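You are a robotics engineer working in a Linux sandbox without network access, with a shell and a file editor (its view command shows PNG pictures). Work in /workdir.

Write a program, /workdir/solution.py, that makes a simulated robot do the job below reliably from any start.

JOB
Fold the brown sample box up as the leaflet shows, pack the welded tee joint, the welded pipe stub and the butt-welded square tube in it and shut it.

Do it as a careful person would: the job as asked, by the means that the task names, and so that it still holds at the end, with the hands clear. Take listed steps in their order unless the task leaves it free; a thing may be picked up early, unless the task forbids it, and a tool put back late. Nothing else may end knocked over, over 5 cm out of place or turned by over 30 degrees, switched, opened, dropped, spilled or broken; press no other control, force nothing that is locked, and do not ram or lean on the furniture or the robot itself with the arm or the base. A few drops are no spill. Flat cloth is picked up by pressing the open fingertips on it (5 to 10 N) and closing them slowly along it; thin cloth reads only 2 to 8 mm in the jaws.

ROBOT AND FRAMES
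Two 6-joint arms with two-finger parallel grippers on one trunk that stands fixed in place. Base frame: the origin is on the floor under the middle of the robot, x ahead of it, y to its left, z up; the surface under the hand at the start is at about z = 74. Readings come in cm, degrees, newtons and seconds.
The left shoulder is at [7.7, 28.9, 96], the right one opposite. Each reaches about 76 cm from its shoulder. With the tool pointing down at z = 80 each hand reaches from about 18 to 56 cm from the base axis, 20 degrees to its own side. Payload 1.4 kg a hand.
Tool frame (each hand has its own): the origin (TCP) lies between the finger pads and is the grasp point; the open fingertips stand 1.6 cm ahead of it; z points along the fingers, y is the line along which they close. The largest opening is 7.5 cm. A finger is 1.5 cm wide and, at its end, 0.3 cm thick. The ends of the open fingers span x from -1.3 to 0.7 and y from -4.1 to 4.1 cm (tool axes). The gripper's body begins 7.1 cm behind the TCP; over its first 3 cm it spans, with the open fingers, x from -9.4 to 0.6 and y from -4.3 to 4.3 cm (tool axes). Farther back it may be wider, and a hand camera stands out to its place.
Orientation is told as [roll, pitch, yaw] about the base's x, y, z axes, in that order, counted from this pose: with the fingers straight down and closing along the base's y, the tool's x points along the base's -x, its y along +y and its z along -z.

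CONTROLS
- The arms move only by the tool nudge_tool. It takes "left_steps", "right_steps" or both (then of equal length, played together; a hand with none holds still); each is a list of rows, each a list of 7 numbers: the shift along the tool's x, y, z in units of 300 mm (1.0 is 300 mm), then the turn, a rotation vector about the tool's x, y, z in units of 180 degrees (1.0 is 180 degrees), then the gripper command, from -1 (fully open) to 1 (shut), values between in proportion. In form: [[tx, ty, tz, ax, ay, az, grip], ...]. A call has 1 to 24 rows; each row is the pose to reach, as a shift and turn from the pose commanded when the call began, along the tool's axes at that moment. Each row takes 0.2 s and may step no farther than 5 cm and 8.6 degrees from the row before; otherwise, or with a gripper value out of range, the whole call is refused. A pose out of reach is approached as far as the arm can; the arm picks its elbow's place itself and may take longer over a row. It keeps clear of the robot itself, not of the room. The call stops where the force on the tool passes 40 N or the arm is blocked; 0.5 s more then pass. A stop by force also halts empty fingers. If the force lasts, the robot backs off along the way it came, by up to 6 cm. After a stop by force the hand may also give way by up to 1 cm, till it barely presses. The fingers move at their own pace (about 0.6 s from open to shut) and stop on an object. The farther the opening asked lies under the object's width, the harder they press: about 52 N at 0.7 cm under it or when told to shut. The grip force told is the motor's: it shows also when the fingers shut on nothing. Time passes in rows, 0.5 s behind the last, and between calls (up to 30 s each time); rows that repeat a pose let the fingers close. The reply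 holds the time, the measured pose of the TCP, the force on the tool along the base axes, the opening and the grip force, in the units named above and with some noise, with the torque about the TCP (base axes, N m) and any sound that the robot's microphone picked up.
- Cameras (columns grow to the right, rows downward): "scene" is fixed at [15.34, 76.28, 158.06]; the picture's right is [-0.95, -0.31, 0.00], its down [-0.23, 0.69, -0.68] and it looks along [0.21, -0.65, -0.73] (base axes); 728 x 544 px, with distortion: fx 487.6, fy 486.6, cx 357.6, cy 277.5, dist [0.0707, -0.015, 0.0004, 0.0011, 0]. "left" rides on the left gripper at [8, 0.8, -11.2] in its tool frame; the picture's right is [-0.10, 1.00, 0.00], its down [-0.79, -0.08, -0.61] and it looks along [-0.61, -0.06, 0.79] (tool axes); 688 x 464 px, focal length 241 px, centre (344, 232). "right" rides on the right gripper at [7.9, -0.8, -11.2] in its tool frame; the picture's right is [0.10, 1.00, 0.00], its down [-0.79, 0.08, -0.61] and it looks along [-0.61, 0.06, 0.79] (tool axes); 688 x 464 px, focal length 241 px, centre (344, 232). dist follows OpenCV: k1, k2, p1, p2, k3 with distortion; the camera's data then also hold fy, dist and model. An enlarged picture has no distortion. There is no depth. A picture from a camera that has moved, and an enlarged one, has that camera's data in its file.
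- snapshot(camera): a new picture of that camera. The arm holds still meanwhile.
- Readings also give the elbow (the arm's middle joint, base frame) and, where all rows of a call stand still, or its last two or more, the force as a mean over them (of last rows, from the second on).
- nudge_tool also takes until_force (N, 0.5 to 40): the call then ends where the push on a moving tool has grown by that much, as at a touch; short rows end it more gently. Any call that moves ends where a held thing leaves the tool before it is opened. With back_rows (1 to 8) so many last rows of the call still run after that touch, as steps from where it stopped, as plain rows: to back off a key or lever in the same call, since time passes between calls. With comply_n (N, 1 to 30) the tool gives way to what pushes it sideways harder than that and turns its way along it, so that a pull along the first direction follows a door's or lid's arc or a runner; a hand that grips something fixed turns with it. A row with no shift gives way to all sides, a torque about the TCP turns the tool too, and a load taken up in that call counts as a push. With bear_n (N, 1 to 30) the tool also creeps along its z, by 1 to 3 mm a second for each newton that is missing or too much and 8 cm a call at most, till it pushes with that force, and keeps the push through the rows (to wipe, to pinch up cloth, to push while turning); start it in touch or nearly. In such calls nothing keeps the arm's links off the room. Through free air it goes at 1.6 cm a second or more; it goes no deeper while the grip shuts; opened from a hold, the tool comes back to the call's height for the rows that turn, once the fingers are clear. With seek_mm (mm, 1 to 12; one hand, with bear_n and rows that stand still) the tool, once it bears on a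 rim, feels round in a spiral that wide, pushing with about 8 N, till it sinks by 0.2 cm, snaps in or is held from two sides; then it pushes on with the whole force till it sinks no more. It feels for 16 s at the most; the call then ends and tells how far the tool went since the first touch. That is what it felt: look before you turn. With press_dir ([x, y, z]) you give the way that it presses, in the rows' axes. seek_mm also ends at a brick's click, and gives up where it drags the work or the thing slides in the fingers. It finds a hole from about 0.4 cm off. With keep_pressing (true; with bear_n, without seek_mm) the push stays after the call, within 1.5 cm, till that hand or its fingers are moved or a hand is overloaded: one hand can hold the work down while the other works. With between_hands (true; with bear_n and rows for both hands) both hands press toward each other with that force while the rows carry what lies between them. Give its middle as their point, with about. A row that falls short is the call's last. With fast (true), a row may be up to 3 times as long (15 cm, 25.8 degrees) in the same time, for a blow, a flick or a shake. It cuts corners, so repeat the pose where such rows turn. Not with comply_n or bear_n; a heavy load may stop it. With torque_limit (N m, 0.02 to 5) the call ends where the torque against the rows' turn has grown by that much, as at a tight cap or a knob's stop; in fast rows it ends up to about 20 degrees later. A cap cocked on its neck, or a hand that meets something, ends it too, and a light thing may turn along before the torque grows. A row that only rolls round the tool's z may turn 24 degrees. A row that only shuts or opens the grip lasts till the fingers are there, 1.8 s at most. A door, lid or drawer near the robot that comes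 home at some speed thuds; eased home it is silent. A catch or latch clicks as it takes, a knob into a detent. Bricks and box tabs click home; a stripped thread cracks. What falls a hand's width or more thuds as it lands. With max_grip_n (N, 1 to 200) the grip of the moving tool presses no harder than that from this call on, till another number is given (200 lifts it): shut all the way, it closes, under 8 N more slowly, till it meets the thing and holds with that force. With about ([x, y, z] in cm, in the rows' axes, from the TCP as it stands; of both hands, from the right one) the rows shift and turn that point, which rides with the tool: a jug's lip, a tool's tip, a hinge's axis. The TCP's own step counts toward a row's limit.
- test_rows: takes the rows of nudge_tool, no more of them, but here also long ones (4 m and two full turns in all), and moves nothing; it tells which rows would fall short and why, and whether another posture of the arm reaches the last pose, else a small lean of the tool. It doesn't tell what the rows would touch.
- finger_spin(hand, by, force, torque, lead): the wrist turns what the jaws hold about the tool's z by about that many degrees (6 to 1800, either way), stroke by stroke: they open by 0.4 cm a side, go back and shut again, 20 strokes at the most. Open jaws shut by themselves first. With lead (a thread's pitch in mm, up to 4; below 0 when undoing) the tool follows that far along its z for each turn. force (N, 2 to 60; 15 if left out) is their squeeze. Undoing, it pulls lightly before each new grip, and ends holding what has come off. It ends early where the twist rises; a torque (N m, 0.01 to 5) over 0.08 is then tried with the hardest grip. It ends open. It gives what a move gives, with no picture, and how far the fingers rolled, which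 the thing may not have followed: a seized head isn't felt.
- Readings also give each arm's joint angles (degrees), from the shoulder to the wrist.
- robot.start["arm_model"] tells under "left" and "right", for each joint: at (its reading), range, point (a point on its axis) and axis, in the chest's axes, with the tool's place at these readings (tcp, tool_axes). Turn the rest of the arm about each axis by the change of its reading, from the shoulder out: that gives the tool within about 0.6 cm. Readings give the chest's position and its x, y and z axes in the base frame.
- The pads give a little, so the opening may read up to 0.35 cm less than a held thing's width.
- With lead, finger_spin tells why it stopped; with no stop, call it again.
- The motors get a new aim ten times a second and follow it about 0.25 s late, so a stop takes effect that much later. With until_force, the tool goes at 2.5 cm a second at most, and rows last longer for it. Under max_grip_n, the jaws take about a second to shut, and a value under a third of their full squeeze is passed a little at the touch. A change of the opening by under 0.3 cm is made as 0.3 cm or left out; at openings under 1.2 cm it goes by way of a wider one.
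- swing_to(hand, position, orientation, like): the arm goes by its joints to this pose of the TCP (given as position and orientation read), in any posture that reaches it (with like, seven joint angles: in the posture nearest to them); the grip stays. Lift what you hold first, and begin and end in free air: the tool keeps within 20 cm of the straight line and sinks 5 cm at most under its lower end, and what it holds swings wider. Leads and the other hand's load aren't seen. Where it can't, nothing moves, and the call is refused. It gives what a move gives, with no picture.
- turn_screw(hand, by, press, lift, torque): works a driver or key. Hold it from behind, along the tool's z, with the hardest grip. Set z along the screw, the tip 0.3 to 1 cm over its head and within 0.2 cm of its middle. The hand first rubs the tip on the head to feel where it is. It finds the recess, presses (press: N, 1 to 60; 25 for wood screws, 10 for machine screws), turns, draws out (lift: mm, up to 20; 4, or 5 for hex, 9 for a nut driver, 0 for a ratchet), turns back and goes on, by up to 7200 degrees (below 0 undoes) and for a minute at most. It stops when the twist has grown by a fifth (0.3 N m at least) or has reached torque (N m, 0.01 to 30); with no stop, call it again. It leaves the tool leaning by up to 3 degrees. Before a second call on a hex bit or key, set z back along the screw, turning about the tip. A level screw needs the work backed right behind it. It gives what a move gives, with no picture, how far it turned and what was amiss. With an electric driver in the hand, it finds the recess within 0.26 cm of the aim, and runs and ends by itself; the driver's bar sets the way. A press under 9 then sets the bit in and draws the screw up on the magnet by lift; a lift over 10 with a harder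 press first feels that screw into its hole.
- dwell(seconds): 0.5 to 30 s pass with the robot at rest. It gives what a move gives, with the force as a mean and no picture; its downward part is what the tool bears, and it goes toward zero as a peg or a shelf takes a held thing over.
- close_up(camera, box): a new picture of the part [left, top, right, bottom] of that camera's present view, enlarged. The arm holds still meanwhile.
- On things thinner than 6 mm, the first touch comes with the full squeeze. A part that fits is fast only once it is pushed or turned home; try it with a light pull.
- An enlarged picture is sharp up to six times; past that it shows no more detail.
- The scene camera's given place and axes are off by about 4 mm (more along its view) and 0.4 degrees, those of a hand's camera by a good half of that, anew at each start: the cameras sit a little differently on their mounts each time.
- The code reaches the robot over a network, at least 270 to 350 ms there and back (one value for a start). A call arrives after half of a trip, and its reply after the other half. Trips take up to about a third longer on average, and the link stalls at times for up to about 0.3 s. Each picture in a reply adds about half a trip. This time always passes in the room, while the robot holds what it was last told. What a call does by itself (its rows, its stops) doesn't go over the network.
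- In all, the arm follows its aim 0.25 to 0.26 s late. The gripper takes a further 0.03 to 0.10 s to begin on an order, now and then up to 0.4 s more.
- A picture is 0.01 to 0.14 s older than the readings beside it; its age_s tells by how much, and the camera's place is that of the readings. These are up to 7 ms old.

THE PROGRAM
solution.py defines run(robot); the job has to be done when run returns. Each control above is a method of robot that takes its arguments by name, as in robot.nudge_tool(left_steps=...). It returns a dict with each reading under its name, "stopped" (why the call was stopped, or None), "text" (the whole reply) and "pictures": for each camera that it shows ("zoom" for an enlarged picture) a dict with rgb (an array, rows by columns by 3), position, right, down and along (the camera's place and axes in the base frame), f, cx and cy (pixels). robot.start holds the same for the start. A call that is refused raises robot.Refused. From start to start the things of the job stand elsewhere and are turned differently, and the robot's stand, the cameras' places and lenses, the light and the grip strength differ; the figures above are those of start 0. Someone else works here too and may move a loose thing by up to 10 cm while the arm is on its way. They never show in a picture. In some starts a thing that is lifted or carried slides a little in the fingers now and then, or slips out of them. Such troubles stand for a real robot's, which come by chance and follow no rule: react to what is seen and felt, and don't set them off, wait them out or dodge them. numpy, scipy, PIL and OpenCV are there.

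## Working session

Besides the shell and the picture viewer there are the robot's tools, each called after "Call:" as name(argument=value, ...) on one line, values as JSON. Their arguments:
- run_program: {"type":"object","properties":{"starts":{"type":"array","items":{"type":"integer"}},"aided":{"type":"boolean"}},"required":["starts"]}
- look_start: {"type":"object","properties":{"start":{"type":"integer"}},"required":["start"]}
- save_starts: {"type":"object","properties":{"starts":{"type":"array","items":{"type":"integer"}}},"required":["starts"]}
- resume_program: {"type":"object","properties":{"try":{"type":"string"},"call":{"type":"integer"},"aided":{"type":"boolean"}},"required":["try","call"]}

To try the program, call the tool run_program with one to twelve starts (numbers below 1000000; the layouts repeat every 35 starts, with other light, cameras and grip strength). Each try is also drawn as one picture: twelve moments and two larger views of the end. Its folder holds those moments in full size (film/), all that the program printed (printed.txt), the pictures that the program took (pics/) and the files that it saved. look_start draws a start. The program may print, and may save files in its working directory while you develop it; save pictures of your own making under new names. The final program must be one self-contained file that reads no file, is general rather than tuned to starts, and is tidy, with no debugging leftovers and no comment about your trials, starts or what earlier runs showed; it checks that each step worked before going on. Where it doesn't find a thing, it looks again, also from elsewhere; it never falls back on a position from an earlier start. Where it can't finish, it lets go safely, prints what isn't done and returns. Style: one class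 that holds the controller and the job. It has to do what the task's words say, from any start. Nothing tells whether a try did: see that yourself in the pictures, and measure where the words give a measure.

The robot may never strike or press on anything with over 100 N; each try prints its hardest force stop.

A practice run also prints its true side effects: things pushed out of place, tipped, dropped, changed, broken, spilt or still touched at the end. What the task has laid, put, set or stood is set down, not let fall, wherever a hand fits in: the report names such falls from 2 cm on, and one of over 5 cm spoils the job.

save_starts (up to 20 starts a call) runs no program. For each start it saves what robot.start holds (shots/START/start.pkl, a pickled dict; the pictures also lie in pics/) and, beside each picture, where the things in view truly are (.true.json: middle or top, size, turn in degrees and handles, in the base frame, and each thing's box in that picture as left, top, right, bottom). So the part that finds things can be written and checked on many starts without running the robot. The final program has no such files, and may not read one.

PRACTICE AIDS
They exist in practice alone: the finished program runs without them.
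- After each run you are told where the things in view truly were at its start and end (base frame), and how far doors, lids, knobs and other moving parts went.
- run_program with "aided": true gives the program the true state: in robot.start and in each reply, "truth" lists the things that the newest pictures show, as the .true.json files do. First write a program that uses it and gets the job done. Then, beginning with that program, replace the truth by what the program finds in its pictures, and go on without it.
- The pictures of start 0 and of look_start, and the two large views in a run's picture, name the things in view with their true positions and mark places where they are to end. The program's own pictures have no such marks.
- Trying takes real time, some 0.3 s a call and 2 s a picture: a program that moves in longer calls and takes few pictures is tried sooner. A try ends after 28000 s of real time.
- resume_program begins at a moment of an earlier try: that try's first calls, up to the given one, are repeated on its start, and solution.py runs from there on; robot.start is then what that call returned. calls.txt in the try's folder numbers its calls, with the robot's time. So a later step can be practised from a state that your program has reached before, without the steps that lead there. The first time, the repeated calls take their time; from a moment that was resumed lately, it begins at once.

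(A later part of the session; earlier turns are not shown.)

```bash
cd /workdir; cat src/c_see.py
```

```text
    # ------------------------------------------------------------------ model of the box

    @staticmethod
    def border(name):
        """Corners, sides and outward normals of a panel's outline."""
        corners = np.array(PANELS[name][3], float)
        sides = np.roll(corners, -1, 0) - corners
        normals = sides[:, ::-1] * [1, -1] / np.linalg.norm(sides, axis=1)[:, None]
        return corners, sides, normals * np.sign(((corners - corners.mean(0)) * normals).sum())

    def within(self, panel, uv):
        corners, _, normals = self.borders[panel]
        return (uv @ normals.T < (corners * normals).sum(1)).all(-1)

    @staticmethod
    def hangs_on(name, ancestor):
        while name not in (None, ancestor):
            name = PANELS[name][0]
        return name is not None

    def edge_samples(self):
        """Rows (panel, u, v, outward u, outward v, is a crease) along all cut edges and creases."""
        samples = []
        for i, name in enumerate(NAMES):
            children = [j for j, other in enumerate(NAMES) if PANELS[other][0] == name]
            for corner, side, normal in zip(*self.borders[i]):
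                n = max(1, int(np.linalg.norm(side) / .6))
                for uv in corner + side * ((np.arange(n) + .5) / n)[:, None]:
                    if any(self.within(j, uv + .15 * normal) for j in children):
                        continue
                    if name == 'inner wall' and normal[1] < -.9 and 3.9 < abs(uv[0]) < 7.3:
                        uv = uv + .25 * normal
                    samples.append((i, *uv, *normal, normal @ PANELS[name][2] < -.999))
        samples += [(0, s * u, -8 - .2 * t, 0, t, 0)
                    for s in (-1, 1) for t in (-1, 1) for u in np.linspace(4.2, 7, 5)]
        return np.array(samples)

    def frames(self, state=None):
        """For each panel, the rotation and shift from the flat blank to the base frame."""
        state = self.state if state is None else state
        x, y, yaw = state[BOX]
        turns, shifts = [rot(Z, yaw)], [vec(x, y, TABLE + CARD / 2)]
        for name in NAMES[1:]:
            parent, crease, (du, dv), _ = PANELS[name]
            R, t = turns[NAMES.index(parent)], shifts[NAMES.index(parent)]
            fold, crease = rot((dv, -du, 0), state[CREASE[name]]), vec(*crease, 0)
            turns.append(R @ fold)
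            shifts.append(R @ (crease - fold @ crease) + t)
        return np.array(turns), np.array(shifts)

    def on(self, name, u, v, w=0.):
        """Base-frame place of the blank's point (u, v), w over the panel's middle plane."""
        turns, shifts = self.frames()
        return turns[NAMES.index(name)] @ vec(u, v, w) + shifts[NAMES.index(name)]

    def corners(self, state=None):
        return np.vstack([corners @ R[:, :2].T + t
                          for (corners, _, _), R, t in zip(self.borders, *self.frames(state))])

    def rim(self):
        """Points along all edges of the box."""
        return self.placed(self.frames(), self.edges[::3], 200 * Z)[0]

    def angle(self, name):
        return self.state[CREASE[name]]

    def expect(self, index, spread, value=None):
        """Forget what was known of some states, after the hands have moved them."""
        index = np.atleast_1d(index)
        self.covariance[index, :] = self.covariance[:, index] = 0
        self.covariance[index, index] = np.square(spread)
        if value is not None:
            self.state[index] = value

    def moved(self, by, creases=None):
        """The box may have slid so far, and these creases stand at about (angle, spread)."""
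        self.covariance[BOX, BOX] += np.square([by, by, 3 * by])
        for name, (angle, spread) in (creases or {}).items():
            self.expect(CREASE[name], spread, angle)

    def crossings(self, frames, eye, points):
        """For each panel, how far along eye -> point (1 at the point) the ray meets it."""
        found = np.full((len(NAMES), len(points)), np.inf)
        for i, (R, t) in enumerate(zip(*frames)):
            start, along = (eye - t) @ R, (points - eye) @ R
            s = -start[2] / np.where(abs(along[:, 2]) < 1e-9, 1e-9, along[:, 2])
            met = (s > 0) & self.within(i, start[:2] + along[:, :2] * s[:, None])
            found[i, met] = s[met]
        return found

    # ------------------------------------------------------------------ cameras

    @staticmethod
    def camera_axes(picture):
        return np.stack([picture['right'], picture['down'], picture['along']], 1)

    def camera(self, view, state=None):
        """The view with its camera's true place; 'twists' tells how each state moves that."""
        state = self.state if state is None else state
        name, twists = view['name'], np.zeros((STATES, 6))
        if name == 'scene':
            eye = view['position'] + state[SCENE[:3]]
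            axes = rot(state[SCENE[3:]]) @ self.camera_axes(view)
            twists[SCENE] = self.free_twists(np.eye(3), eye)
        else:
            offset, mount = self.mount[name]
            R = Rotation.from_matrix(self.camera_axes(view) @ mount.T).as_matrix()
            p, R, joints, places = self.truly(name, view['position'] - R @ offset, R, state)
            errors = state[ARM[name]]
            eye, axes = p + R @ (offset + errors[9:12]), R @ rot(errors[12:]) @ mount
            twists[ARM[name]] = np.vstack([self.twist(joints, places), np.eye(3, 6),
                                           self.free_twists(R.T, eye)])
            view = {**view, 'tool': (p, R)}
        return {**view, 'eye': eye, 'axes': axes, 'twists': twists}

    @staticmethod
    def twist(axis, through):
        """Velocity at the origin and spin of a turn by one degree."""
        return np.radians(np.concatenate([np.cross(through, axis), axis], -1))

    def free_twists(self, axes, centre):
        return np.vstack([np.c_[axes, np.zeros((3, 3))], self.twist(axes, centre)])

    @staticmethod
    def project(cam, points):
        local = (points - cam['eye']) @ cam['axes']
        x, y = local[..., 0] / local[..., 2], local[..., 1] / local[..., 2]
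        if 'dist' in cam:
            k1, k2, p1, p2, k3 = cam['dist']
            r2 = x * x + y * y
            gain = 1 + r2 * (k1 + r2 * (k2 + r2 * k3))
            x, y = (x * gain + 2 * p1 * x * y + p2 * (r2 + 2 * x * x),
                    y * gain + 2 * p2 * x * y + p1 * (r2 + 2 * y * y))
        return np.stack([cam['f'] * x + cam['cx'], cam.get('fy', cam['f']) * y + cam['cy']], -1)

    @staticmethod
    def rays(cam, pixels):
        xy = (pixels - vec(cam['cx'], cam['cy'])) / vec(cam['f'], cam.get('fy', cam['f']))
        if 'dist' in cam:
            xy = cv2.undistortPoints(xy.reshape(-1, 1, 2), np.eye(3),
                                     vec(*cam['dist'])).reshape(xy.shape)
        return xy @ cam['axes'][:, :2].T + cam['axes'][:, 2]

    def ground(self, cam, pixels, z=TABLE):
        rays = self.rays(cam, pixels)
        return cam['eye'] + rays * (z - cam['eye'][2]) / np.minimum(rays[..., 2:], -1e-3)

    @staticmethod
    def sample(image, pixels):
        return map_coordinates(image, [pixels[..., 1] - .5, pixels[..., 0] - .5],
                               order=1, mode='nearest')

    def clear_of_arms(self, cam):
        """Mask of the pixels that the robot's arms do not hide."""
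        mask = np.ones(cam['rgb'].shape[:2], np.uint8)
        for hand in HANDS:
            balls = self.body(hand, *self.reading(hand), self.width(hand))
            local = (balls[:, :3] - cam['eye']) @ cam['axes']
            ahead = local[:, 2] > np.maximum(2 * balls[:, 3], .5 * np.linalg.norm(local, axis=1))
            radii = cam['f'] * balls[ahead, 3] / local[ahead, 2]
            for pixel, radius in zip(self.project(cam, balls[ahead, :3]), radii):
                cv2.circle(mask, (int(pixel[0]), int(pixel[1])), int(radius), 0, -1)
        if cam['name'] in HANDS:
            (p, R), half = cam['tool'], self.width(cam['name']) / 2
            for piece in (PALM, FINGER + half * Y, (FINGER + half * Y) * [1, -1, 1]):
                cv2.fillConvexPoly(mask, cv2.convexHull(np.int32(self.project(cam, p + piece @ R.T))), 0)
        return mask

    def view(self, name, picture):
        """A picture with 'light' (log of red) and 'tone' (0 on card, -1 on the blue bench)."""
        view = {**picture, 'name': name, 'position': np.array(picture['position'])}
        view['clear'] = self.clear_of_arms(self.camera(view))
        rgb = cv2.GaussianBlur(picture['rgb'].astype(np.float32), (0, 0), .7) + 4
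        warmth = cv2.GaussianBlur(np.log(rgb[..., 0] / rgb[..., 2]), (0, 0), .8)
        pixels = np.stack(np.meshgrid(np.arange(2., rgb.shape[1], 4),
                                      np.arange(2., rgb.shape[0], 4)), -1)
        spots = self.ground(self.camera(view), pixels)
        bench = ((abs(spots[..., 0] - 45) < 30) & (abs(spots[..., 1] - 15) < 55)
                 & (rgb[2::4, 2::4].mean(2) > 55) & (view['clear'][2::4, 2::4] > 0))
        counts = np.histogram(warmth[2::4, 2::4][bench], 200, (-.7, 1.3))[0]
        counts = gaussian_filter(counts.astype(float), 3) + 1
        pairs = counts[94:164] * gaussian_filter(counts, 4)[30:100]
        card = .245 + np.argmax(pairs) / 100
        return {**view, 'light': np.log(rgb[..., 0]), 'tone': (warmth - card) / .64}

    def snapshot(self, name):
        return self.view(name, self.call('snapshot', camera=name)['pictures'][name])

    def close_up(self, points, margin=15):
        """The scene camera's enlarged picture of what lies round these points."""
        pixels = self.project(self.camera(self.scene), points)
        size = self.scene['rgb'].shape[1::-1]
        box = np.clip([pixels.min(0) - margin, pixels.max(0) + margin], 0, size)
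        reply = self.call('close_up', camera='scene', box=box.astype(int).ravel().tolist())
        return self.view('scene', reply['pictures']['zoom'])

    # ------------------------------------------------------------------ fitting the model

    def placed(self, frames, edges, eye):
        """Edge samples as the eye sees them: points, outward and face normals.

        A crease shows only where it is the rim of both its panels; elsewhere its normal is zero.
        """
        panels, creases = edges[:, 0].astype(int), edges[:, 5:] > 0
        turns, shifts = (part[panels] for part in frames)
        points = np.einsum('nij,nj->ni', turns[:, :, :2], edges[:, 1:3]) + shifts
        outward = np.einsum('nij,nj->ni', turns[:, :, :2], edges[:, 3:5])
        faces = turns[:, :, 2] * np.sign(((eye - points) * turns[:, :, 2]).sum(1))[:, None]
        along = np.cross(faces, outward)
        rim = np.cross(along, eye - points)
        rim /= np.linalg.norm(rim, axis=1)[:, None]
        parents = np.einsum('nij,nj->ni', frames[0][PARENTS[panels], :, :2], edges[:, 3:5])
        shows = (rim * parents).sum(1)[:, None] < -.03
        return (points + np.where(creases, rim, faces) * CARD / 2, np.where(creases, rim * shows, outward),
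                np.where(creases, np.cross(rim, along), faces))

    def visible_edges(self, cam, frames, edges):
        """The samples in sight: rows, pixels, image normals, edge widths, and if card is behind."""
        points, outward, faces = self.placed(frames, edges, cam['eye'])
        depth = (points - cam['eye']) @ cam['axes'][:, 2]
        ahead = (depth > 4) & outward.any(1)
        edges, points, outward, faces, depth = (a[ahead] for a in (edges, points, outward, faces, depth))
        pixels = self.project(cam, points)
        along = self.project(cam, points + .1 * np.cross(faces, outward)) - pixels
        normals = along[:, ::-1] * [1, -1] / np.linalg.norm(along, axis=1)[:, None]
        out = 10 * ((self.project(cam, points + .1 * outward) - pixels) * normals).sum(1)
        normals *= np.sign(out)[:, None]
        nearer = self.crossings(frames, cam['eye'], points - .1 * outward)
        panels = edges[:, 0].astype(int)
        nearer[[panels, np.where(edges[:, 5], PARENTS[panels], panels)], np.arange(len(edges))] = np.inf
        keep = ((pixels > 4).all(1) & (pixels < vec(*cam['light'].shape[::-1]) - 4).all(1)
                & (abs(out) > 1.2) & ~(nearer < 1 - .1 / depth).any(0)
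                & (self.sample(cam['clear'], pixels) > 0))
        edges, pixels, normals = edges[keep], pixels[keep], normals[keep]
        thick = np.maximum(3, CARD * cam['f'] / depth[keep]) + 1
        if not len(edges):
            return edges, pixels, normals, thick, np.zeros(0, bool)
        beyond = cam['eye'] + self.rays(cam, pixels + normals * (thick[:, None] + 1))
        return edges, pixels, normals, thick, np.isfinite(self.crossings(frames, cam['eye'], beyond)).any(0)

    def evidence(self, cam, pixels, normals, thick, on_card, offsets, sure):
        """How much the picture looks like a cut edge at these offsets along the normals."""
        def line(image, shift):
            reach = offsets + np.reshape(shift, (-1, 1))
            return self.sample(cam[image], pixels[:, None] + normals[:, None] * reach[..., None])

        drop = line('light', -.75) - line('light', .75)
        card, beyond = line('tone', -3) > -.3, line('tone', thick)
        bright = line('light', thick) - line('light', -3) > -.55
        free = card & ((beyond < -.75) | (sure & bright & (beyond < -.3)))
        outline = free * (np.maximum(drop, 0) + .3 * (line('tone', -1) - line('tone', 1)))
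        overlap = (card & (beyond > -.3) & sure) * np.maximum(drop, -.6 * drop)
        return np.where(on_card[:, None], overlap, outline)

    def slopes(self, cam, frames, edges, points, normals):
        """How the samples move along their image normals with each state and with the camera."""
        local = (points - cam['eye']) @ cam['axes']
        pull = np.c_[normals, -(normals * local[:, :2]).sum(1) / local[:, 2]]
        pull = cam['f'] / local[:, 2:] * pull @ cam['axes'].T
        wrench = np.c_[pull, np.cross(points, pull)]
        turns, shifts = frames
        slopes = -wrench @ cam['twists'].T
        slopes[:, BOX] = wrench @ self.free_twists(np.eye(3), shifts[0])[[0, 1, 5]].T
        hinges = np.array([self.twist(R @ vec(dv, -du, 0), R @ vec(*crease, 0) + t)
                           for R, t, (_, crease, (du, dv), _) in zip(turns, shifts, PANELS.values())])
        slopes[:, BOX[-1] + 1:] = wrench @ hinges[1:].T * self.carried_by[edges[:, 0].astype(int)]
        return np.c_[slopes, -wrench @ self.free_twists(np.eye(3), cam['eye']).T]

    def fit(self, view, state, covariance, samples):
        """Pull the model's edges onto the picture's. Returns state, covariance, matches, tries."""
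        shake = np.square([.05, .05, .05, .15, .15, .15]) * (.1 if view['name'] == 'scene' else 1)
        prior = np.diag(np.r_[np.zeros(STATES), shake])
        prior[:STATES, :STATES] = covariance
        stiffness, known = np.linalg.inv(prior), prior
        mean = guess = np.r_[state, np.zeros(6)]

        def model():
            cam = self.camera(view, guess)
            cam.update(eye=cam['eye'] + guess[-6:-3], axes=rot(guess[-3:]) @ cam['axes'])
            return cam, self.frames(guess)

        for doubt in (1, .5, .25, .1, .03, .01, 0, 0):
            cam, frames = model()
            edges, pixels, normals, thick, on_card = self.visible_edges(cam, frames, samples)
            if len(edges) < 6:
                return state, covariance, 0, 0
            J = self.slopes(cam, frames, edges, self.placed(frames, edges, cam['eye'])[0], normals)
            reach = np.minimum(2 + 2.5 * np.sqrt((J @ (known + doubt ** 2 * prior) * J).sum(1)), 45)
            offsets = reach[:, None] * np.linspace(-1, 1, int(np.clip(3 * reach.max(), 11, 91)))
            score = self.evidence(cam, pixels, normals, thick, on_card, offsets, reach[:, None] < 8)
            near = np.minimum(score, .3 + .2 * score) * (1 - .5 * (offsets / reach[:, None]) ** 2)
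            found = offsets[np.arange(len(edges)), np.argmax(near, 1)]
            offsets = found[:, None] + np.linspace(-1, 1, 9)
            score = self.evidence(cam, pixels, normals, thick, on_card, offsets, reach[:, None] < 8)
            peak = np.maximum(score - .8 * score.max(1)[:, None], 1e-9)
            targets = pixels + normals * ((offsets * peak).sum(1) / peak.sum(1))[:, None]
            trust = (score.max(1) > .05) * np.clip(score.max(1) / .2, 0, 1) * np.where(on_card, .5, 1)
            for narrowing in (2, 4, 6):
                points = self.placed(frames, edges, cam['eye'])[0]
                miss = ((self.project(cam, points) - targets) * normals).sum(1)
                J = self.slopes(cam, frames, edges, points, normals)
                scale = np.maximum(.8, reach / narrowing)
                weight = trust / (1 + (miss / scale) ** 2) ** 2 / (2 * scale) ** 2
                known = np.linalg.inv(stiffness + J.T @ (J * weight[:, None]))
                guess = guess - known @ (J.T @ (weight * miss) + stiffness @ (guess - mean))
                cam, frames = model()
        matches = int(((trust > 0) & (abs(miss) < 1.3)).sum())
        return guess[:STATES], known[:STATES, :STATES], matches, np.where(on_card, .4, 1).sum()

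    def outline(self, cam, frames, shrink=1):
        """Mask of the pixels that the model's card covers."""
        mask = np.zeros(cam['light'][::shrink, ::shrink].shape, np.uint8)
        for (corners, _, _), R, t in zip(self.borders, *frames):
            ring = corners @ R[:, :2].T + t
            ring = (ring[:, None] + (np.roll(ring, -1, 0) - ring)[:, None]
                    * np.arange(0, 1, .1)[:, None]).reshape(-1, 3)
            ring = ring[(ring - cam['eye']) @ cam['axes'][:, 2] > 2]
            if len(ring) > 2:
                pixels = (self.project(cam, ring) - .5) / shrink
                cv2.fillPoly(mask, [np.round(16 * pixels).astype(np.int32)], 1, shift=4)
        return mask

    def agreement(self, cam, frames):
        """The share of the bands just inside and outside the outline that look as they should."""
        mask = self.outline(cam, frames)
        inner = cv2.erode(mask, np.ones((5, 5))) - cv2.erode(mask, np.ones((13, 13)))
        outer = cv2.dilate(mask, np.ones((17, 17))) - cv2.dilate(mask, np.ones((9, 9)))
        card = (cam['tone'] > -.2) & (cam['light'] > 4.3) & (cam['clear'] > 0)
        bench = (cam['tone'] < -.8) & (cam['clear'] > 0)
        right = card[inner > 0].sum() + bench[outer > 0].sum()
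        return right / (1 + right + bench[inner > 0].sum() + card[outer > 0].sum())
```

```bash
cd /workdir; cat src/e_fold.py src/f_plan.py
```

```text
    # ------------------------------------------------------------------ folding one flap

    def flap(self, name, offset, camera):
        """A flap seen from a place along its crease; the hand's camera is on side `camera`."""
        parent, (u, v), (du, dv), _ = PANELS[name]
        turns, shifts = self.frames()
        R, t = turns[NAMES.index(parent)], shifts[NAMES.index(parent)]
        out, up = R @ vec(du, dv, 0), R[:, 2]
        back = camera * np.cross(out, up)

        def way(angle):
            return out * cos(angle) + up * sin(angle)

        def axes(angle, lean=0):
            return tool_axes(-way(angle) * cos(lean) - back * sin(lean), back)

        def pad(width):
            """End of the outer pad (width > 0) or the inner one (width < 0)."""
            return TIP + Y * np.sign(axes(90)[:, 1] @ out) * width / 2 - .3 * X

        return SimpleNamespace(name=name, hinge=R @ vec(u, v, 0) + t + offset * back, out=out, up=up,
                               length=FLAPS.get(name, [0])[0], back=back, way=way, axes=axes, pad=pad)

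    def touch_down(self, hand, point, R, at, push, load_at=None):
        """Come down gently on a surface and bear on it."""
        self.move({hand: [self.aim(hand, point - .4 * Z, R, at)]}, step=.5, hold=1)
        load_at = at if load_at is None else load_at
        landed = self.point(hand, load_at)
        self.move({hand: [self.aim(hand, landed, R, load_at, -push * Z)]}, step=1, hold=1)

    def straddle(self, hand, flap, angle, inset, push):
        """Bear on the card `inset` behind a crease, with the other finger beyond the flap's edge."""
        outside = flap.length * cos(angle) + .65
        width, R = min(OPEN, outside + inset), flap.axes(86)
        start = flap.hinge + outside * flap.out - CARD / 2 * Z
        above = self.aim(hand, start + (1.5 + flap.length * sin(angle)) * Z, R, flap.pad(width))
        near = self.aim(hand, start + 1.3 * Z, R, flap.pad(width))
        self.move({hand: [(*above, width), above, near]}, step=1.5, hold=1)
        self.settle(hand, near)
        self.touch_down(hand, start, R, flap.pad(width), push, flap.pad(-width * .6))
        return width, self.point(hand, flap.pad(-width))

    def break_crease(self, hand, flap, angle, inset, roll, grip, push=22):
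        """Bend a low flap up: one finger bears down behind the crease, the other lifts the edge."""
        width, pivot = self.straddle(hand, flap, angle, inset, push)
        reach, force = flap.length * cos(angle), -Z * push - 5 * flap.out
        self.move({hand: [(*self.aim(hand, pivot + .2 * w * flap.out, flap.axes(86), flap.pad(-.6 * w), force), w)
                          for w in (width, reach - .1)]}, hold=5, max_grip_n=grip)
        width = self.width(hand)
        self.note('closed', hand)
        pivot = self.point(hand, flap.pad(-width))
        way = [(*self.aim(hand, pivot, flap.axes(90 + a), flap.pad(-width + a / 130),
                          force * np.interp(a, [14, 40], [1, .7])), reach - .5)
               for a in np.linspace(-4, roll, 8)]
        way.append(self.aim(hand, pivot, flap.axes(90 + roll), flap.pad(-width), force / 2))
        self.move({hand: way}, turn=8)
        self.note('rolled', hand)
        pivot, width = self.point(hand, flap.pad(-self.width(hand))), min(OPEN, width + 1)
        self.move({hand: [(*self.aim(hand, pivot, flap.axes(90 + roll / 2), flap.pad(-width), -2 * Z), width),
                          self.aim(hand, pivot + 6 * Z, flap.axes(90), flap.pad(-width))]}, max_grip_n=200)

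    def grab(self, hand, flap, angle, push=18):
        """Shut the jaws on a half-raised flap, which stands it up. Returns how deep it is held."""
        width, pivot = self.straddle(hand, flap, angle, .6, push)
        R, along, across = flap.axes(87), flap.way(87), flap.way(-3)

        def edge(a):
            return flap.hinge + flap.length * flap.way(a) + CARD / 2 * flap.way(a - 90)

        lap = edge(angle)[2] - TABLE
        contact = min(CARD + lap * np.tan(np.radians(87 - angle)), flap.length)
        flex = pivot - (edge(angle) - lap * along + across * (.65 - width))
        way = [(*self.command[hand], width)]
        for w in np.r_[steps(width - .65, contact, .4), steps(contact, .6, .3), 0]:
            a = max(angle, 87 - atan2(max(w - CARD, 0), lap))
            share = np.interp(a, [30, 65], [1, .3])
            pad = edge(a) - lap * along - across * w + share * flex
            way.append((*self.aim(hand, pad, R, flap.pad(-w), -Z * push * share), w))
        self.move({hand: way}, hold=3, max_grip_n=200)
        self.note('grabbed', hand, lap)
        return lap

    def swing(self, hand, flap, lap, angles):
        """Turn a flap that is held `lap` deep about its crease."""
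        self.move({hand: [self.aim(hand, flap.hinge + (flap.length - lap) * flap.way(a),
                                   flap.axes(a), flap.pad(0), -3 * Z) for a in angles]}, turn=5, hold=1)

    def press_over(self, hand, flap, angle, wait, goal=170, roll=30, push=20):
        """Over-fold a raised flap: one finger holds the card down, the other closes over the flap."""
        width, pivot = self.straddle(hand, flap, angle, flap.length + .4, push)
        shut = (width - flap.length * cos(angle) - .65) * sin(goal) / sin(goal - roll) + .1
        way = [(-3, width)] + [(a, width - a / roll) for a in steps(0, roll, 4)]
        way += [(roll, w) for w in steps(width - 1, shut, .4)] + [(roll, shut)] * 3
        way = [(*self.aim(hand, pivot, flap.axes(90 + a), flap.pad(-w + a / 130),
                          -push * Z - flap.out * np.interp(w, [shut, 3, 5], [2, 4, 1])), w) for a, w in way]
        self.move({hand: way}, turn=4, max_grip_n=25)
        self.call('dwell', seconds=wait)
        self.note('over', hand)
        self.move({hand: [(*self.aim(hand, pivot + rise * Z, flap.axes(90 + a), flap.pad(-w), -force * Z), w)
                          for a, w, rise, force in ((roll, width - 1.5, 0, push * .6), (0, width - 1, 0, 2),
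                                                    (0, width - 1, flap.length + 2, 0))]},
                  step=1.5, max_grip_n=200)

    def let_go(self, hand, width=3., back=5.):
        self.set_jaws(hand, width, hold=2)
        self.move({hand: [self.shifted(hand, -back * self.tool(hand)[1][:, 2])]})

    # ------------------------------------------------------------------ holding the work down

    def hold_down(self, hand, spot, R, push, width=0):
        """Bear down with the fingertips at `spot` (u, v, height over the base), and stay there."""
        at = TIP + X * (.3 if R[2, 0] < 0 else -.9)
        self.approach(hand, self.aim(hand, self.on('base', *spot[:2], max(7, spot[2] + 2.5)), R, at), width)
        point = self.on('base', *spot)
        self.move({hand: [self.aim(hand, point + 1.5 * Z, R, at)]}, step=1.5, hold=1)
        self.touch_down(hand, point, R, at, push)

    def lift_off(self, hand, up=6):
        self.move({hand: [self.shifted(hand, rise * Z) for rise in (0, up)]}, step=2)

    # ------------------------------------------------------------------ pinching and turning

    def bent(self, angles):
        """The state with some creases at other angles."""
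        state = self.state.copy()
        state[[CREASE[name] for name in angles]] = list(angles.values())
        return state

    @staticmethod
    def grip(name, uv, out, camera, lean=0):
        """A pinch on a panel at uv, from direction `out`, given in the blank's own axes."""
        out = vec(*out, 0)
        back = camera * np.cross(out, Z)
        return NAMES.index(name), vec(*uv, 0), tool_axes(-out * cos(lean) - back * sin(lean), back)

    def edge_grip(self, place, lap, lean=0):
        """The pinch on a flap's edge, `lap` deep."""
        name, offset, camera = place
        _, crease, out, _ = PANELS[name]
        spot = vec(*crease) + (FLAPS[name][0] - lap) * vec(*out) + offset * camera * vec(out[1], -out[0])
        return self.grip(name, spot, out, camera, lean)

    def slope(self, place):
        """How steeply a flap's edge stands over its crease."""
        flap = self.flap(*place)
        rise = self.gripped(self.edge_grip(place, 0))[0] - flap.hinge
        return atan2(rise[2], np.sign(rise @ flap.out) * np.linalg.norm(rise[:2]))

    def holds_card(self, hand):
        return .12 < self.width(hand) < .9

    def gripped(self, grip, state=None):
        """Place of the fingertips and tool axes for a pinch."""
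        panel, spot, axes = grip
        turns, shifts = self.frames(state)
        return turns[panel] @ spot + shifts[panel], turns[panel] @ axes

    def pinch(self, hand, grip, angles, width=4.):
        """Come down over a standing panel and shut the fingers, bringing creases to `angles`."""
        def ends():
            return self.gripped(grip)[0], *self.gripped(grip, self.bent(angles))

        here, there, R = ends()
        self.approach(hand, self.aim(hand, here - 5.5 * R[:, 2], R, PAD), width)
        here, there, R = ends()
        self.move({hand: [self.aim(hand, here - back * R[:, 2], R, PAD) for back in (3.5, 0)]}, step=1.5, hold=1)
        self.move({hand: [(*self.aim(hand, here + (there - here) * t, R, PAD), width * (1 - t))
                          for t in steps(0, 1, .2)]}, hold=3)
        self.note('pinched', hand)
        if not self.holds_card(hand):
            raise Trouble(f'the {NAMES[grip[0]]} was missed')

    def carry(self, hand, grip, states, push=1.5):
        """Take the box through these states by a pinched panel, bearing down on the bench."""
        self.move({hand: [self.aim(hand, *self.gripped(grip, state), PAD, -push * Z)
                          for state in states]}, turn=6, hold=1)

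    # ------------------------------------------------------------------ choosing how and where

    def displaced(self, places, points, axes=None):
        """Points (and tool axes) that ride with the box, if it stood at each of `places`."""
        x, y, yaw = self.state[BOX]
        turns = Rotation.from_euler('z', places[:, 2:] - yaw, degrees=True).as_matrix()
        points = (points - vec(x, y, 0)) @ np.swapaxes(turns, 1, 2) + places[:, None] * [1, 1, 0]
        return points if axes is None else (points, turns[:, None] @ axes)

    def free_places(self):
        """Places (x, y, yaw) to which the box can be slid without meeting anything."""
        here = self.state[BOX]
        places = np.stack(np.meshgrid(np.arange(30, 51, 1.5), np.arange(-2, 29, 3),
                                      np.arange(-28, 36, 7)), -1).reshape(-1, 3)
        places[:, 2] = here[2] + wrap(places[:, 2] - here[2], 180)
        rim = self.rim()

        def room(places):
            points = self.displaced(places, rim)
            return np.array([self.clearance(points).min(1), points[..., 0].mean(1) - self.bench_edge - 4])

        needed = np.minimum(room(here[None]) - .2, 1.5)
        free = [(room(here + (places - here) * t) >= needed).all(0) for t in (.25, .5, .75, 1)]
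        return places[np.all(free, 0)]

    def cost(self, option):
        """What speaks against a way of doing a step; one that had to be repeated counts as worse."""
        return option.cost + 1.5 * self.tried[getattr(option, 'key', None)]

    def rate(self, option, places):
        """Score of a way of doing a step, for each place of the box."""
        points, axes = (np.array(part) for part in zip(*option.poses))
        ease = self.ease(option.hand, *self.displaced(places, points, axes), getattr(option, 'parts', None)).min(1)
        return np.interp(ease, [-200, 8, 16], [-200, 8, 9]) - self.cost(option)

    def bodies(self, option, place):
        """The arm's balls at the poses of each stage in which the two hands work side by side."""
        def body(point, axes):
            point, axes = self.displaced(place[None], point[None], axes[None])
            return self.body(option.hand, *self.aim(option.hand, point[0, 0], axes[0, 0], PAD), getattr(option, 'width', 3))

        return [np.vstack([body(*pose) for pose in stage]) for stage in option.stages]

    def best(self, places, costs, role, helper=None):
        """The best (score, place, way, way of the other hand); the two arms have to keep apart."""
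        ways, aids = list(role()), list(helper()) if helper else []
        scores = np.array([self.rate(way, places) for way in ways])
        aid_scores = np.array([self.rate(aid, places) for aid in aids] or [np.full(len(places), 9)])
        bounds = np.minimum(scores, aid_scores.max(0)) - costs
        order = np.dstack(np.unravel_index(np.argsort(-bounds, axis=None), bounds.shape))[0]
        i, k = order[0]
        best = (bounds[i, k] - 100 * bool(aids), places[k], ways[i],
                aids[aid_scores[:, k].argmax()] if aids else None)
        for i, k in order[:120 if aids else 0]:
            if bounds[i, k] <= best[0] or scores[i, k] < 0:
                break
            working = self.bodies(ways[i], places[k])
            for j in np.argsort(-aid_scores[:, k]):
                score = min(scores[i, k], aid_scores[j, k])
                if score - costs[k] <= best[0] or score < 0:
                    break
                gap = min(map(self.gap, working, self.bodies(aids[j], places[k])))
                score = min(score, 2.5 * gap) - costs[k]
                if score > best[0]:
                    best = (score, places[k], ways[i], aids[j])
        return best

    def choose(self, role, helper=None):
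        """The best of the ways that `role` and `helper` list; the box is slid to where they go well."""
        for _ in range(3):
            here = self.state[BOX]
            places = np.vstack([here, self.free_places()])
            effort = np.linalg.norm((places - here) * [1, 1, .3], axis=1)
            score, place, *_ = self.best(places, 3 * (effort > 0) + .15 * effort, role, helper)
            self.note('choose', None, score, place)
            if np.array_equal(place, here):
                break
            self.slide_box(place)
        score, _, way, aid = self.best(self.state[BOX][None], [0], role, helper)
        self.note('chose', None, way.hand, str(way.tag), str(aid and aid.tag), score)
        if score + self.cost(way) < -1:
            raise Trouble('the box cannot be brought within reach')
        self.tried.update([way.key] if hasattr(way, 'key') else [])
        for hand in HANDS if helper else [OTHER[way.hand]]:
            self.park(hand)
        return (way, aid) if helper else way

    def ways_to_hold(self, hand, v, leans):
        """Ways to bear on the base at v, with the fingers pointing so many degrees towards the lid."""
        base = self.frames()[0][0]
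        for camera, aside, lean in product((-1, 1), (-20, -10, 0, 10, 20), leans):
            R = tool_axes(base @ vec(tan(aside), tan(lean), -1), camera * base @ X)
            u = 2 * camera + aside / 10
            poses = [(self.on('base', u, v, height), R) for height in (0, 8)]
            yield SimpleNamespace(hand=hand, spot=(u, v, CARD / 2), R=R, poses=poses, stages=[poses[:1]],
                                  cost=abs(aside) / 20, tag=(camera, aside, lean))

    def ways_to_slide(self):
        """Pinches on a raised side; as long as both lie flat, fingertips pressed on the base."""
        sides = [(name, su) for name, su in (('left side', -1), ('right side', 1)) if self.angle(name) > 45]
        grips = [(self.grip(name, (su * 13.3, v), (su, 0), camera, lean), {name: 88}, abs(lean) / 20 + abs(v) / 10)
                 for (name, su), v, camera, lean in product(sides, (-3, 0, 3), (-1, 1), (-20, 0, 20))]
        grips = grips or [((0, vec(u, v, CARD / 2), tool_axes(-Z, rot(Z, spin) @ X)), {}, abs(u) / 10)
                          for u, v, spin in product((-5, 0, 5), (0, 5), range(0, 360, 45))]
        for hand, (grip, angles, cost) in product(HANDS, grips):
            point, R = self.gripped(grip, self.bent(angles))
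            yield SimpleNamespace(hand=hand, grip=grip, angles=angles, cost=cost, poses=[(point, R), (point + 6 * Z, R)])

    def slide_box(self, goal):
        """Slide the box to the place `goal`, or as far towards it as one grip goes."""
        here, ways = self.state[BOX], list(self.ways_to_slide())
        for share in (1, .6, .3):
            places = here + np.linspace(0, share, 12)[:, None] * (goal - here)
            way = max(ways, key=lambda way: self.rate(way, places).min())
            if self.rate(way, places).min() > 1:
                break
        hand = way.hand
        self.park(OTHER[hand])
        if way.angles:
            self.pinch(hand, way.grip, way.angles)
        else:
            self.hold_down(hand, way.grip[1], way.poses[0][1], 6, OPEN)
        states = np.tile(self.bent(way.angles), (len(places), 1))
        states[:, BOX] = np.linspace(self.state[BOX], places[-1], len(places))
        poses = [self.gripped(way.grip, state) for state in states]
        run = poses[-1][0] - poses[0][0]
        force = 0 * Z if way.angles else 2.5 * run / max(2, np.linalg.norm(run)) - 6 * Z
        path = [(*pose, PAD, self.jaws[hand], force) for pose in poses]
        self.move({hand: self.commands(hand, path[:-1])}, turn=6)
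        self.creep(hand, path[-1:])
        self.let_go(hand, 4.5 if way.angles else OPEN, 6)
        self.state[BOX] = places[-1]
        self.moved(1.2)
        self.look(hand)
        self.note('slid')
```

```bash
cd /workdir; cat src/g_steps.py src/i_pack.py
```

```text
    # ------------------------------------------------------------------ sides, ears, wings and flap

    def ways_to_lift(self, name, tops):
        """Hands and places for lifting a flap by its edge and turning it to one of `tops`."""
        for hand, offset, camera, top in product(HANDS, FLAPS[name][1], (-1, 1), tops):
            flap = self.flap(name, offset, camera)
            poses = [(flap.hinge + out * flap.out + up * Z, flap.axes(angle)) for out, up, angle in
                     ((2.5, 0, 86), (2.5, 8, 90), (2, 2, 124), (-2, 0, 86), (-2, 8, 90))]
            poses.append((flap.hinge + (flap.length - 1.5) * flap.way(top), flap.axes(top)))
            yield SimpleNamespace(hand=hand, name=name, place=(name, offset, camera), top=top, poses=poses,
                                  cost=abs(offset) / 10 + (max(tops) - top) / 12, tag=(name, offset, camera, top),
                                  key=(hand, name, offset, camera))

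    def loosen(self, hand, place, slope, inset, roll):
        """Work at a crease until its flap's edge stands at `slope`."""
        name, flap = place[0], self.flap(*place)
        self.approach(hand, self.aim(hand, flap.hinge + 2 * flap.out + 7 * Z, flap.axes(90)), OPEN)
        for grip in (12.5, 12.5, 14.5, 16.5):
            if self.slope(place) >= slope:
                return
            self.break_crease(hand, self.flap(*place), self.slope(place), inset, roll, grip)
            self.moved(.6, {name: (self.angle(name) + slope, 2 + slope / 2)})
            self.look(hand)
            self.note('broken')
        if self.slope(place) < .7 * slope:
            raise Trouble(f'the {name} does not lift')

    def fold_flap(self, names, upright, tops, wait):
        """Fold the handiest of these flaps so far over, and for so long, that it springs back to upright."""
        way = self.choose(lambda: (way for name in names for way in self.ways_to_lift(name, tops)))
        hand, name, place, lap = way.hand, way.name, way.place, 1.7
        if self.angle(name) > 48:
            self.pinch(hand, self.edge_grip(place, lap), {name: 87})
        else:
            self.loosen(hand, place, 11.5, 1.2, 34)
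            lap = self.grab(hand, self.flap(*place), self.slope(place))
            if not self.holds_card(hand):
                raise Trouble(f'the {name} was missed')
        top = way.top if lap < 3 else min(way.top, 125)
        self.swing(hand, self.flap(*place), lap, steps(87, top, 8))
        self.call('dwell', seconds=wait if top > 130 or name == 'lid flap' else .5); self.note('top', hand)
        self.swing(hand, self.flap(*place), lap, steps(top, 85, 8))
        self.let_go(hand, 6, 5)
        self.moved(1, {name: (.6 * top - 5, 25)})
        self.look(hand); self.note('swung')
        for _ in range(2 if top < 130 else 0):
            if 48 < self.angle(name) < upright:
                self.press_over(hand, self.flap(*place), self.angle(name), wait)
                self.moved(.7, {name: (upright, 15)})
                self.look(hand); self.note('pressed')

    def fold_ear(self, names, top, wait):
        """Pinch the handiest of these ears from above, and twist it in."""
        def ways():
            for name, hand, camera, stand in product(names, HANDS, (-1, 1), (80, 87)):
                side, crease, _, _ = PANELS[name]
                su, sv = np.sign(crease)
                grip = self.grip(name, (su * 13.6, sv * 12.3), (su, 0), camera)
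                poses = [self.gripped(grip, self.bent({side: stand, name: a})) for a in (self.angle(name), 80, 120, top)]
                yield SimpleNamespace(hand=hand, name=name, grip=grip, angles={side: stand}, cost=(87 - stand) / 10,
                                      poses=poses + [(p + 6 * Z, R) for p, R in poses[:3:2]], tag=(name, camera, stand))

        def twist(start, end, push):
            self.carry(hand, way.grip, [self.bent({**way.angles, name: a}) for a in steps(start, end, 10)], push)

        way = self.choose(ways)
        hand, name = way.hand, way.name
        self.pinch(hand, way.grip, way.angles)
        twist(self.angle(name), top, 5)
        self.call('dwell', seconds=wait); self.note('top', hand)
        twist(top, 95, 3)
        self.let_go(hand, 2.5, 4)
        self.moved(.6, {name: (85, 25), PANELS[name][0]: (self.angle(PANELS[name][0]), 3)})
        self.look(hand); self.note('ear')

    # ------------------------------------------------------------------ the rolled front

    def front_hand(self):
        return 'right' if cos(self.state[BOX[2]]) > 0 else 'left'

    def curl(self):
        return self.angle('wall top') + self.angle('inner wall')

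    def front_edge(self, flap, wall, curl):
        """The outer corner of the front's edge, at these angles of the wall and of what is above it."""
        return flap.hinge + 5.31 * flap.way(wall) + 5.8 * flap.way(wall + curl) + CARD / 2 * flap.way(wall + curl - 90)

    def lift_path(self, place, wall0, curl0):
        """Rows (place, tool axes, point of the tool, opening, push) that lift the front by its edge."""
        flap, path = self.flap('front wall', *place), []
        for wall, curl, lap, tool, width, inward, up in through(
                (wall0, curl0, 1.2, 86, 6, 6, -1), (wall0 + 10, curl0 + 12, 1.2, 68, 6, 6, 1),
                (45, curl0 + 12, 1.5, 68, 5, 4, 0), (88, curl0 + 12, 1.8, 87, 4, 4, 0), size=5):
            tip = self.front_edge(flap, wall, curl) - lap * flap.way(tool)
            tip[2] = max(tip[2], TABLE)
            path.append((tip, flap.axes(tool), flap.pad(width), width, up * Z - inward * flap.out))
        return path

    def roll_path(self, place, rows):
        """Rows (place, tool axes, point of the tool, opening, push) for the finger that rolls the front in."""
        flap = self.flap('front wall', *place)
        return [(flap.hinge - inside * flap.out + height * Z, flap.axes(tool), flap.pad(-width), width,
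                 -inward * flap.out - down * Z) for inside, height, tool, width, inward, down in rows]

    def commands(self, hand, path):
        return [(*self.aim(hand, p, R, at, push), width) for p, R, at, width, push in path]

    @staticmethod
    def poses(path):
        return [(p + R @ (PAD - at), R) for p, R, at, _, _ in path]

    def choose_for_front(self):
        """One hand lifts and rolls the front, while the other holds the base."""
        def ways():
            for place in product((-5, -2.5, 0, 2.5, 5), (-1, 1)):
                lift = self.poses(self.lift_path(place, 0, 4)[::4]) * bool(self.angle('front wall') < 30)
                roll = self.poses(self.roll_path(place, [(-7, 7, 70, 3, 0, 0), *ROLL[::3], (.8, 1, 98, 1, 0, 0)]))
                yield SimpleNamespace(hand=self.front_hand(), place=place, cost=abs(place[0]) / 10, tag=place,
                                      poses=lift + roll + [(p + 6 * Z, R) for p, R in (lift[:1] + roll[::4])],
                                      stages=[lift[-1:] + roll[1:]])

        return self.choose(ways, lambda: self.ways_to_hold(OTHER[self.front_hand()], 2.5, (-20, -30)))

    def fold_front(self):
        """Raise the front wall, roll its top and the inner wall over, and click the tabs home."""
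        if self.angle('front wall') < 30 and self.slope(('wall top', 0, 1)) < 2.5:
            way = self.choose(lambda: self.ways_to_lift('wall top', (90,)))
            self.loosen(way.hand, way.place, 2.5, 1.1, 28)
        way, aid = self.choose_for_front()
        self.hold_down(aid.hand, aid.spot, aid.R, 20); self.note('held', aid.hand); self.mark('held')
        if self.angle('front wall') < 30:
            self.raise_front(way.hand, way.place)
        self.mark('raised')
        self.roll_front(way.hand, way.place)
        self.mark('rolled')
        self.latch_front(way.hand, way.place, aid)

    def raise_front(self, hand, place):
        p, R, at, width, _ = self.lift_path(place, self.angle('front wall'), self.curl())[0]
        self.approach(hand, self.aim(hand, p + 6 * Z, R, at), width)
        path = self.lift_path(place, self.angle('front wall'), self.curl())
        p, R, at, width, _ = path[0]
        start = p + .8 * self.flap('front wall', *place).out
        near = self.aim(hand, start + 1.3 * Z, R, at)
        self.move({hand: [near]}, step=1.5, hold=1)
        self.settle(hand, near)
        self.touch_down(hand, start, R, at, 2)
        commands = self.commands(hand, path)
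        self.move({hand: commands[:1]}, step=.7, hold=2)
        self.move({hand: commands[1:]}, hold=3); self.note('lift', hand)
        self.move({hand: [self.aim(hand, p, R, at) for p, R, at, _, _ in path[:-12:-2]]})
        self.lift_off(hand, 5)
        self.moved(.7, {'front wall': (40, 20), 'wall top': (self.angle('wall top') + 5, 5)})
        self.look(hand); self.note('raised')
        if self.angle('front wall') < 30:
            raise Trouble('the front wall did not come up')

    def creep(self, hand, path):
        """Follow a path row by row, making up for what the soft joints give."""
        lead = np.zeros(3)
        for p, R, at, width, push in path:
            for _ in range(3):
                self.move({hand: [(*self.aim(hand, p + lead, R, at, push), width)]}, step=1, turn=4, hold=1)
                miss = self.point(hand, at) - p
                lead = np.clip(lead - .7 * miss, [-2.5, -2.5, -3.5], [2.5, 2.5, 0])
                self.note('r', hand, lead)
                if np.linalg.norm(np.maximum(miss, [-9, -9, 0])) < .7:
                    break

    def roll_front(self, hand, place):
        flap, wall, curl = self.flap('front wall', *place), self.angle('front wall'), self.curl()
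        lap = np.interp(wall + curl, [80, 110], [1.7, 2.2])
        tip = self.front_edge(flap, wall, curl) - lap * flap.way(max(wall + curl, 86)) - flap.hinge
        inside, height = -tip @ flap.out, tip[2]
        rows = [(inside - 2.2, height, 72, 3, 0, 0), (inside - .4, height, 72, 3, 0, 0)]
        rows += [(-2.5, 8.9, 72, 4, 1, 0)] * bool(curl < 30) + [row for row in ROLL if row[1] < 5.6 + 4.3 * cos(curl + 5)]
        path = self.roll_path(place, rows)
        self.travel(hand, self.commands(hand, path)[0][:2], 3)
        self.tips = True
        self.creep(hand, path[1:])

    def latch_front(self, hand, place, aid):
        """Squeeze the foot of the rolled wall until its tabs find their slots, and press them home."""
        def squeeze(widths, tool, grip, push):
            foot = flap.hinge + (.15 + 4.5 * tan(tool - 90)) * flap.out + 1. * Z
            self.move({hand: [(*self.aim(hand, foot, flap.axes(tool), flap.pad(w), -push * Z), w) for w in widths]},
                      hold=4, max_grip_n=grip)
            self.note(f'{tool} {grip} {widths[-1]}', hand, str(self.clicks))

        flap, self.clicks = self.flap('front wall', *place), 0
        for tool in (98, 98, 101, 95):
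            squeeze([3, 2.5, 2, 1.5, 1, 0], tool, 200, 4)
            for grip in (20, 11, 6):
                squeeze([0], tool, grip, 8)
            squeeze([3], 91, 200, 2)
            squeeze([2, 1, 0, 0], 91, 7, 0)
            if self.width(hand) < 1.3 or self.clicks:
                break
        foot, R = self.point(hand, PAD), flap.axes(90)
        squeeze([3], 90, 200, 0)
        for inside in (.15, .4, -.1):
            top = vec(*foot[:2], flap.hinge[2] + 5.6) - inside * flap.out
            above = self.aim(hand, top + 1.5 * Z, R, PAD)
            self.move({hand: [above, (*above, 0)]}, hold=3)
            self.settle(hand, above)
            self.touch_down(hand, top, R, PAD, 26); self.note('press', hand, str(self.clicks))
            self.lift_off(hand, 2)
            if self.clicks >= 2:
                break
        self.lift_off(aid.hand, 7)
        self.lift_off(hand, 3)
        self.park(aid.hand)
        self.moved(.5, {**{f'{side} side': (88, 2) for side in HANDS}, **{f'{side} front ear': (90, 1) for side in HANDS}})
        if self.clicks:
            self.moved(0, {'front wall': (90, .5), 'wall top': (89, .04), 'inner wall': (91, .04)})
        else:
            self.moved(0, {'front wall': (65, 15), 'wall top': (45, 15), 'inner wall': (55, 15)})
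        self.look(hand); self.note('front'); self.tips = False

    # ------------------------------------------------------------------ the samples

    def in_box_axes(self, centre):
        return rot(Z, -self.state[BOX[2]])[:2, :2] @ (centre - self.state[BOX[:2]])

    def see_samples(self, view, expected=None):
        """Note the samples in a picture. One that is expected under the hand may have tipped over."""
        def unclaimed(part, others):
            return all(np.linalg.norm(part.centre - other.centre) > 3 for other in others)

        def elsewhere(part):
            return part.kind in self.parts and unclaimed(part, [self.parts[part.kind]])

        patches = [fits for fits in self.find_samples(view) if all(
            np.linalg.norm(self.in_box_axes(fits['pipe stub'].centre) - place) > 3.5 for place in self.packed.values())]
        found = [max(fits.values(), key=lambda part: part.match) for fits in patches]
        found = {part.kind: part for part in sorted(found, key=lambda part: part.match)
                 if part.match > (.85 if elsewhere(part) else .7) and part.kind not in self.packed}
        if expected and expected not in found:
            others = [part for kind, part in (self.parts | found).items() if kind != expected]
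            for part in sorted((fits[expected] for fits in patches), key=lambda part: part.match):
                below = np.linalg.norm(part.centre - self.point(view['name'])[:2]) < 12
                if below and part.match > .45 and unclaimed(part, others):
                    found[expected] = part
        self.parts = {kind: part for kind, part in self.parts.items() if unclaimed(part, found.values())}
        for kind, part in found.items():
            if (abs(self.in_box_axes(part.centre)) > [9.5, 8]).any() or self.angle('front wall') < 80:
                self.parts[kind] = part
            elif kind not in self.parts:
                self.packed[kind] = self.in_box_axes(part.centre)

    def loose_samples(self):
        """Find the samples that are not packed yet: from afar first, then from over the bench."""
        def missing():
            return [kind for kind in SAMPLES if kind not in self.parts and kind not in self.packed]

        if not missing():
            return list(self.parts)
        for hand in HANDS:
            self.park(hand)
        self.see_samples(self.close_up(prism(product((self.bench_edge, 72), (self.bench_end + 5, 8)), 3) + TABLE * Z))
        for heading, joints in product((15, 45, -10, 70), ((12, 100, 48), (25, 85, 40), (0, 115, 57))):
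            if missing():
                self.travel('right', self.pose_for('right', (heading, *joints, 90, 0))[:2], OPEN)
                self.see_samples(self.snapshot('right'))
        self.note('stock')
        if missing():
            raise Trouble(f'the {missing()[0]} is not seen')
        return list(self.parts)

    def ways_to_take(self, kind, leans):
        """The right hand's grips across a sample; the tool may lean along it and across it."""
        part, half = self.parts[kind], OPENINGS[kind] / 2
        turns = range(0, 360, 30) if kind == 'pipe stub' else (0, 180)
        for turn, (along, across) in product(turns, leans):
            heading = rot(Z, part.yaw + turn) @ X
            R = rot(heading, across) @ self.leaning(heading, along)
            p = vec(*part.centre, TABLE + max(1.1, .25 + half * abs(sin(across))))
            fingers = p + np.outer((-1, 1), R[:, 1]) * (half + .3)
            room = min([1.5] + [self.beside(other, fingers).min() for other in self.parts.values() if other is not part])
            yield SimpleNamespace(hand='right', parts=[], lean=(along, across), poses=[(p, R), (p + 7 * Z, R)],
                                  cost=np.hypot(along, 1.5 * across) / 8 + 2 * (1.5 - room), tag=(turn, along, across))

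    @staticmethod
    def leaning(heading, along):
        return tool_axes(-Z * cos(along) - heading * sin(along), heading)

    def best_here(self, ways):
        score, _, way, _ = self.best(self.state[BOX][None], [0], lambda: ways)
        return score, way

    def pick_up(self, kind, leans):
        """Hover over a sample until it is seen under the fingers, and take it. Returns the way taken."""
        for _ in range(4):
            score, way = self.best_here(self.ways_to_take(kind, leans))
            if score + way.cost < -3:
                del self.parts[kind]
                raise Trouble(f'the {kind} is out of reach')
            hand, (p, R) = way.hand, way.poses[0]
            self.park(OTHER[hand])
            self.travel(hand, self.aim(hand, p + 7 * Z, R, PAD), OPEN)
            part = self.parts.pop(kind)
            self.see_samples(self.snapshot(hand), kind)
            if kind not in self.parts:
                raise Trouble(f'the {kind} is not where it was')
            shift = self.parts[kind].centre - part.centre
            turn = wrap(self.parts[kind].yaw - part.yaw, 180) * (kind != 'pipe stub')
            self.note('hover', hand, kind, str(way.tag), shift, turn, self.parts[kind].match)
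            if np.linalg.norm(shift) < 1.5 and abs(turn) < 8:
                break
        p, R = p + vec(*shift, 0), rot(Z, turn) @ R
        near = self.aim(hand, p + 2.5 * Z, R, PAD)
        self.move({hand: [(*near, OPENINGS[kind])]}, hold=2)
        self.settle(hand, near)
        self.move({hand: [self.aim(hand, p, R, PAD)]}, step=1, hold=1)
        self.set_jaws(hand, 0, max_grip_n=200); self.note('taken', hand, self.point(hand, PAD) - p)
        del self.parts[kind]
        self.load = hand, kind
        if self.width(hand) < .24:
            raise Trouble(f'the {kind} was missed')
        return way

    def put_down(self, hand, kind, p, R):
        """Lower a sample until it rests on what is under it, and let go."""
        near = self.aim(hand, p + 1.8 * Z, R, PAD)
        self.move({hand: [near]}, step=1.5, hold=1)
        self.settle(hand, near)
        self.touch_down(hand, p, R, PAD, 4); self.note('put', hand, self.point(hand, PAD) - p)
        self.load = None
        self.let_go(hand, min(OPEN, self.width(hand) + 1.5), 7)
        self.see_samples(self.snapshot(hand), kind)

    def samples_in_the_way(self):
        return [kind for kind in self.loose_samples() if self.parts[kind].centre[1] > -15]

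    def move_aside(self, kinds):
        """Lay the nearest of these samples on a free and handy spot to the right of the box."""
        def ways():
            rim = self.rim()[:, :2]
            for x, y, turn in product(np.arange(self.bench_edge + 6, 50, 3), range(-33, -16, 3), range(90, 271, 30)):
                p = vec(x, y, take.poses[0][0][2])
                R, upright = (self.leaning(rot(Z, turn) @ X, along) for along in (take.lean[0], 0))
                crowded = max(0, 7 - self.clearance(p[None])[0], 9 - np.linalg.norm(rim - p[:2], axis=1).min())
                yield SimpleNamespace(hand=take.hand, turn=turn, poses=[(p, R), (p + 5 * Z, R), (p + 7 * Z, upright)],
                                      cost=2 * crowded + np.linalg.norm(p[:2] - (42, -26)) / 10 + abs(turn - 180) / 90)

        kind = min(kinds, key=lambda kind: self.parts[kind].centre[0])
        take = self.pick_up(kind, list(product((0, 12, 22, 32), (-30, -15, 0, 15, 30))))
        put = self.best_here(ways())[1]
        p, R = put.poses[0]
        self.travel(put.hand, self.aim(put.hand, p + 2.5 * Z, R, PAD), floor=3.5)
        self.put_down(put.hand, kind, p, R)
        self.parts.setdefault(kind, SimpleNamespace(kind=kind, centre=p[:2], yaw=put.turn))

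    def pack(self, kinds):
        """Lay one of these samples lengthwise in its lane of the box, or where else there is room.

        Those that no upright hand can take are brought nearer first."""
        def room(spot):
            return min([5.3] + [np.linalg.norm((spot - place) * [1, .7]) for place in self.packed.values()])

        def ways():
            for camera, along in ((-1, 0), (1, 0), (-1, 12), (-1, 24)):
                score, _ = self.best_here(self.ways_to_take(kind, [(along, 0)]))
                R = self.leaning(camera * self.frames()[0][0] @ Y, along)
                yield SimpleNamespace(hand='right', along=along, R=R, cost=9 - score, tag=(camera, along),
                                      poses=[(self.on('base', *spot, height), R) for height in (1.25, 9)])

        def handy(kind):
            score, way = self.best_here(self.ways_to_take(kind, [(0, 0)]))
            return score + way.cost > 3

        if not any(map(handy, kinds)):
            return self.move_aside(kinds)
        kind = max(filter(handy, kinds), key=lambda kind: self.parts[kind].centre[1])
        spot = max([vec(LANES[kind], 0)] + [vec(u, v) for v in (0, -2.5, 2.5) for u in LANES.values()], key=room)
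        put = self.choose(ways)
        hand = put.hand
        self.pick_up(kind, [(put.along, 0)])
        self.approach(hand, self.aim(hand, *put.poses[1], PAD), floor=3.5)
        self.put_down(hand, kind, self.on('base', *spot, 1.25), put.R)
        if kind not in self.parts:
            self.packed.setdefault(kind, spot)
```

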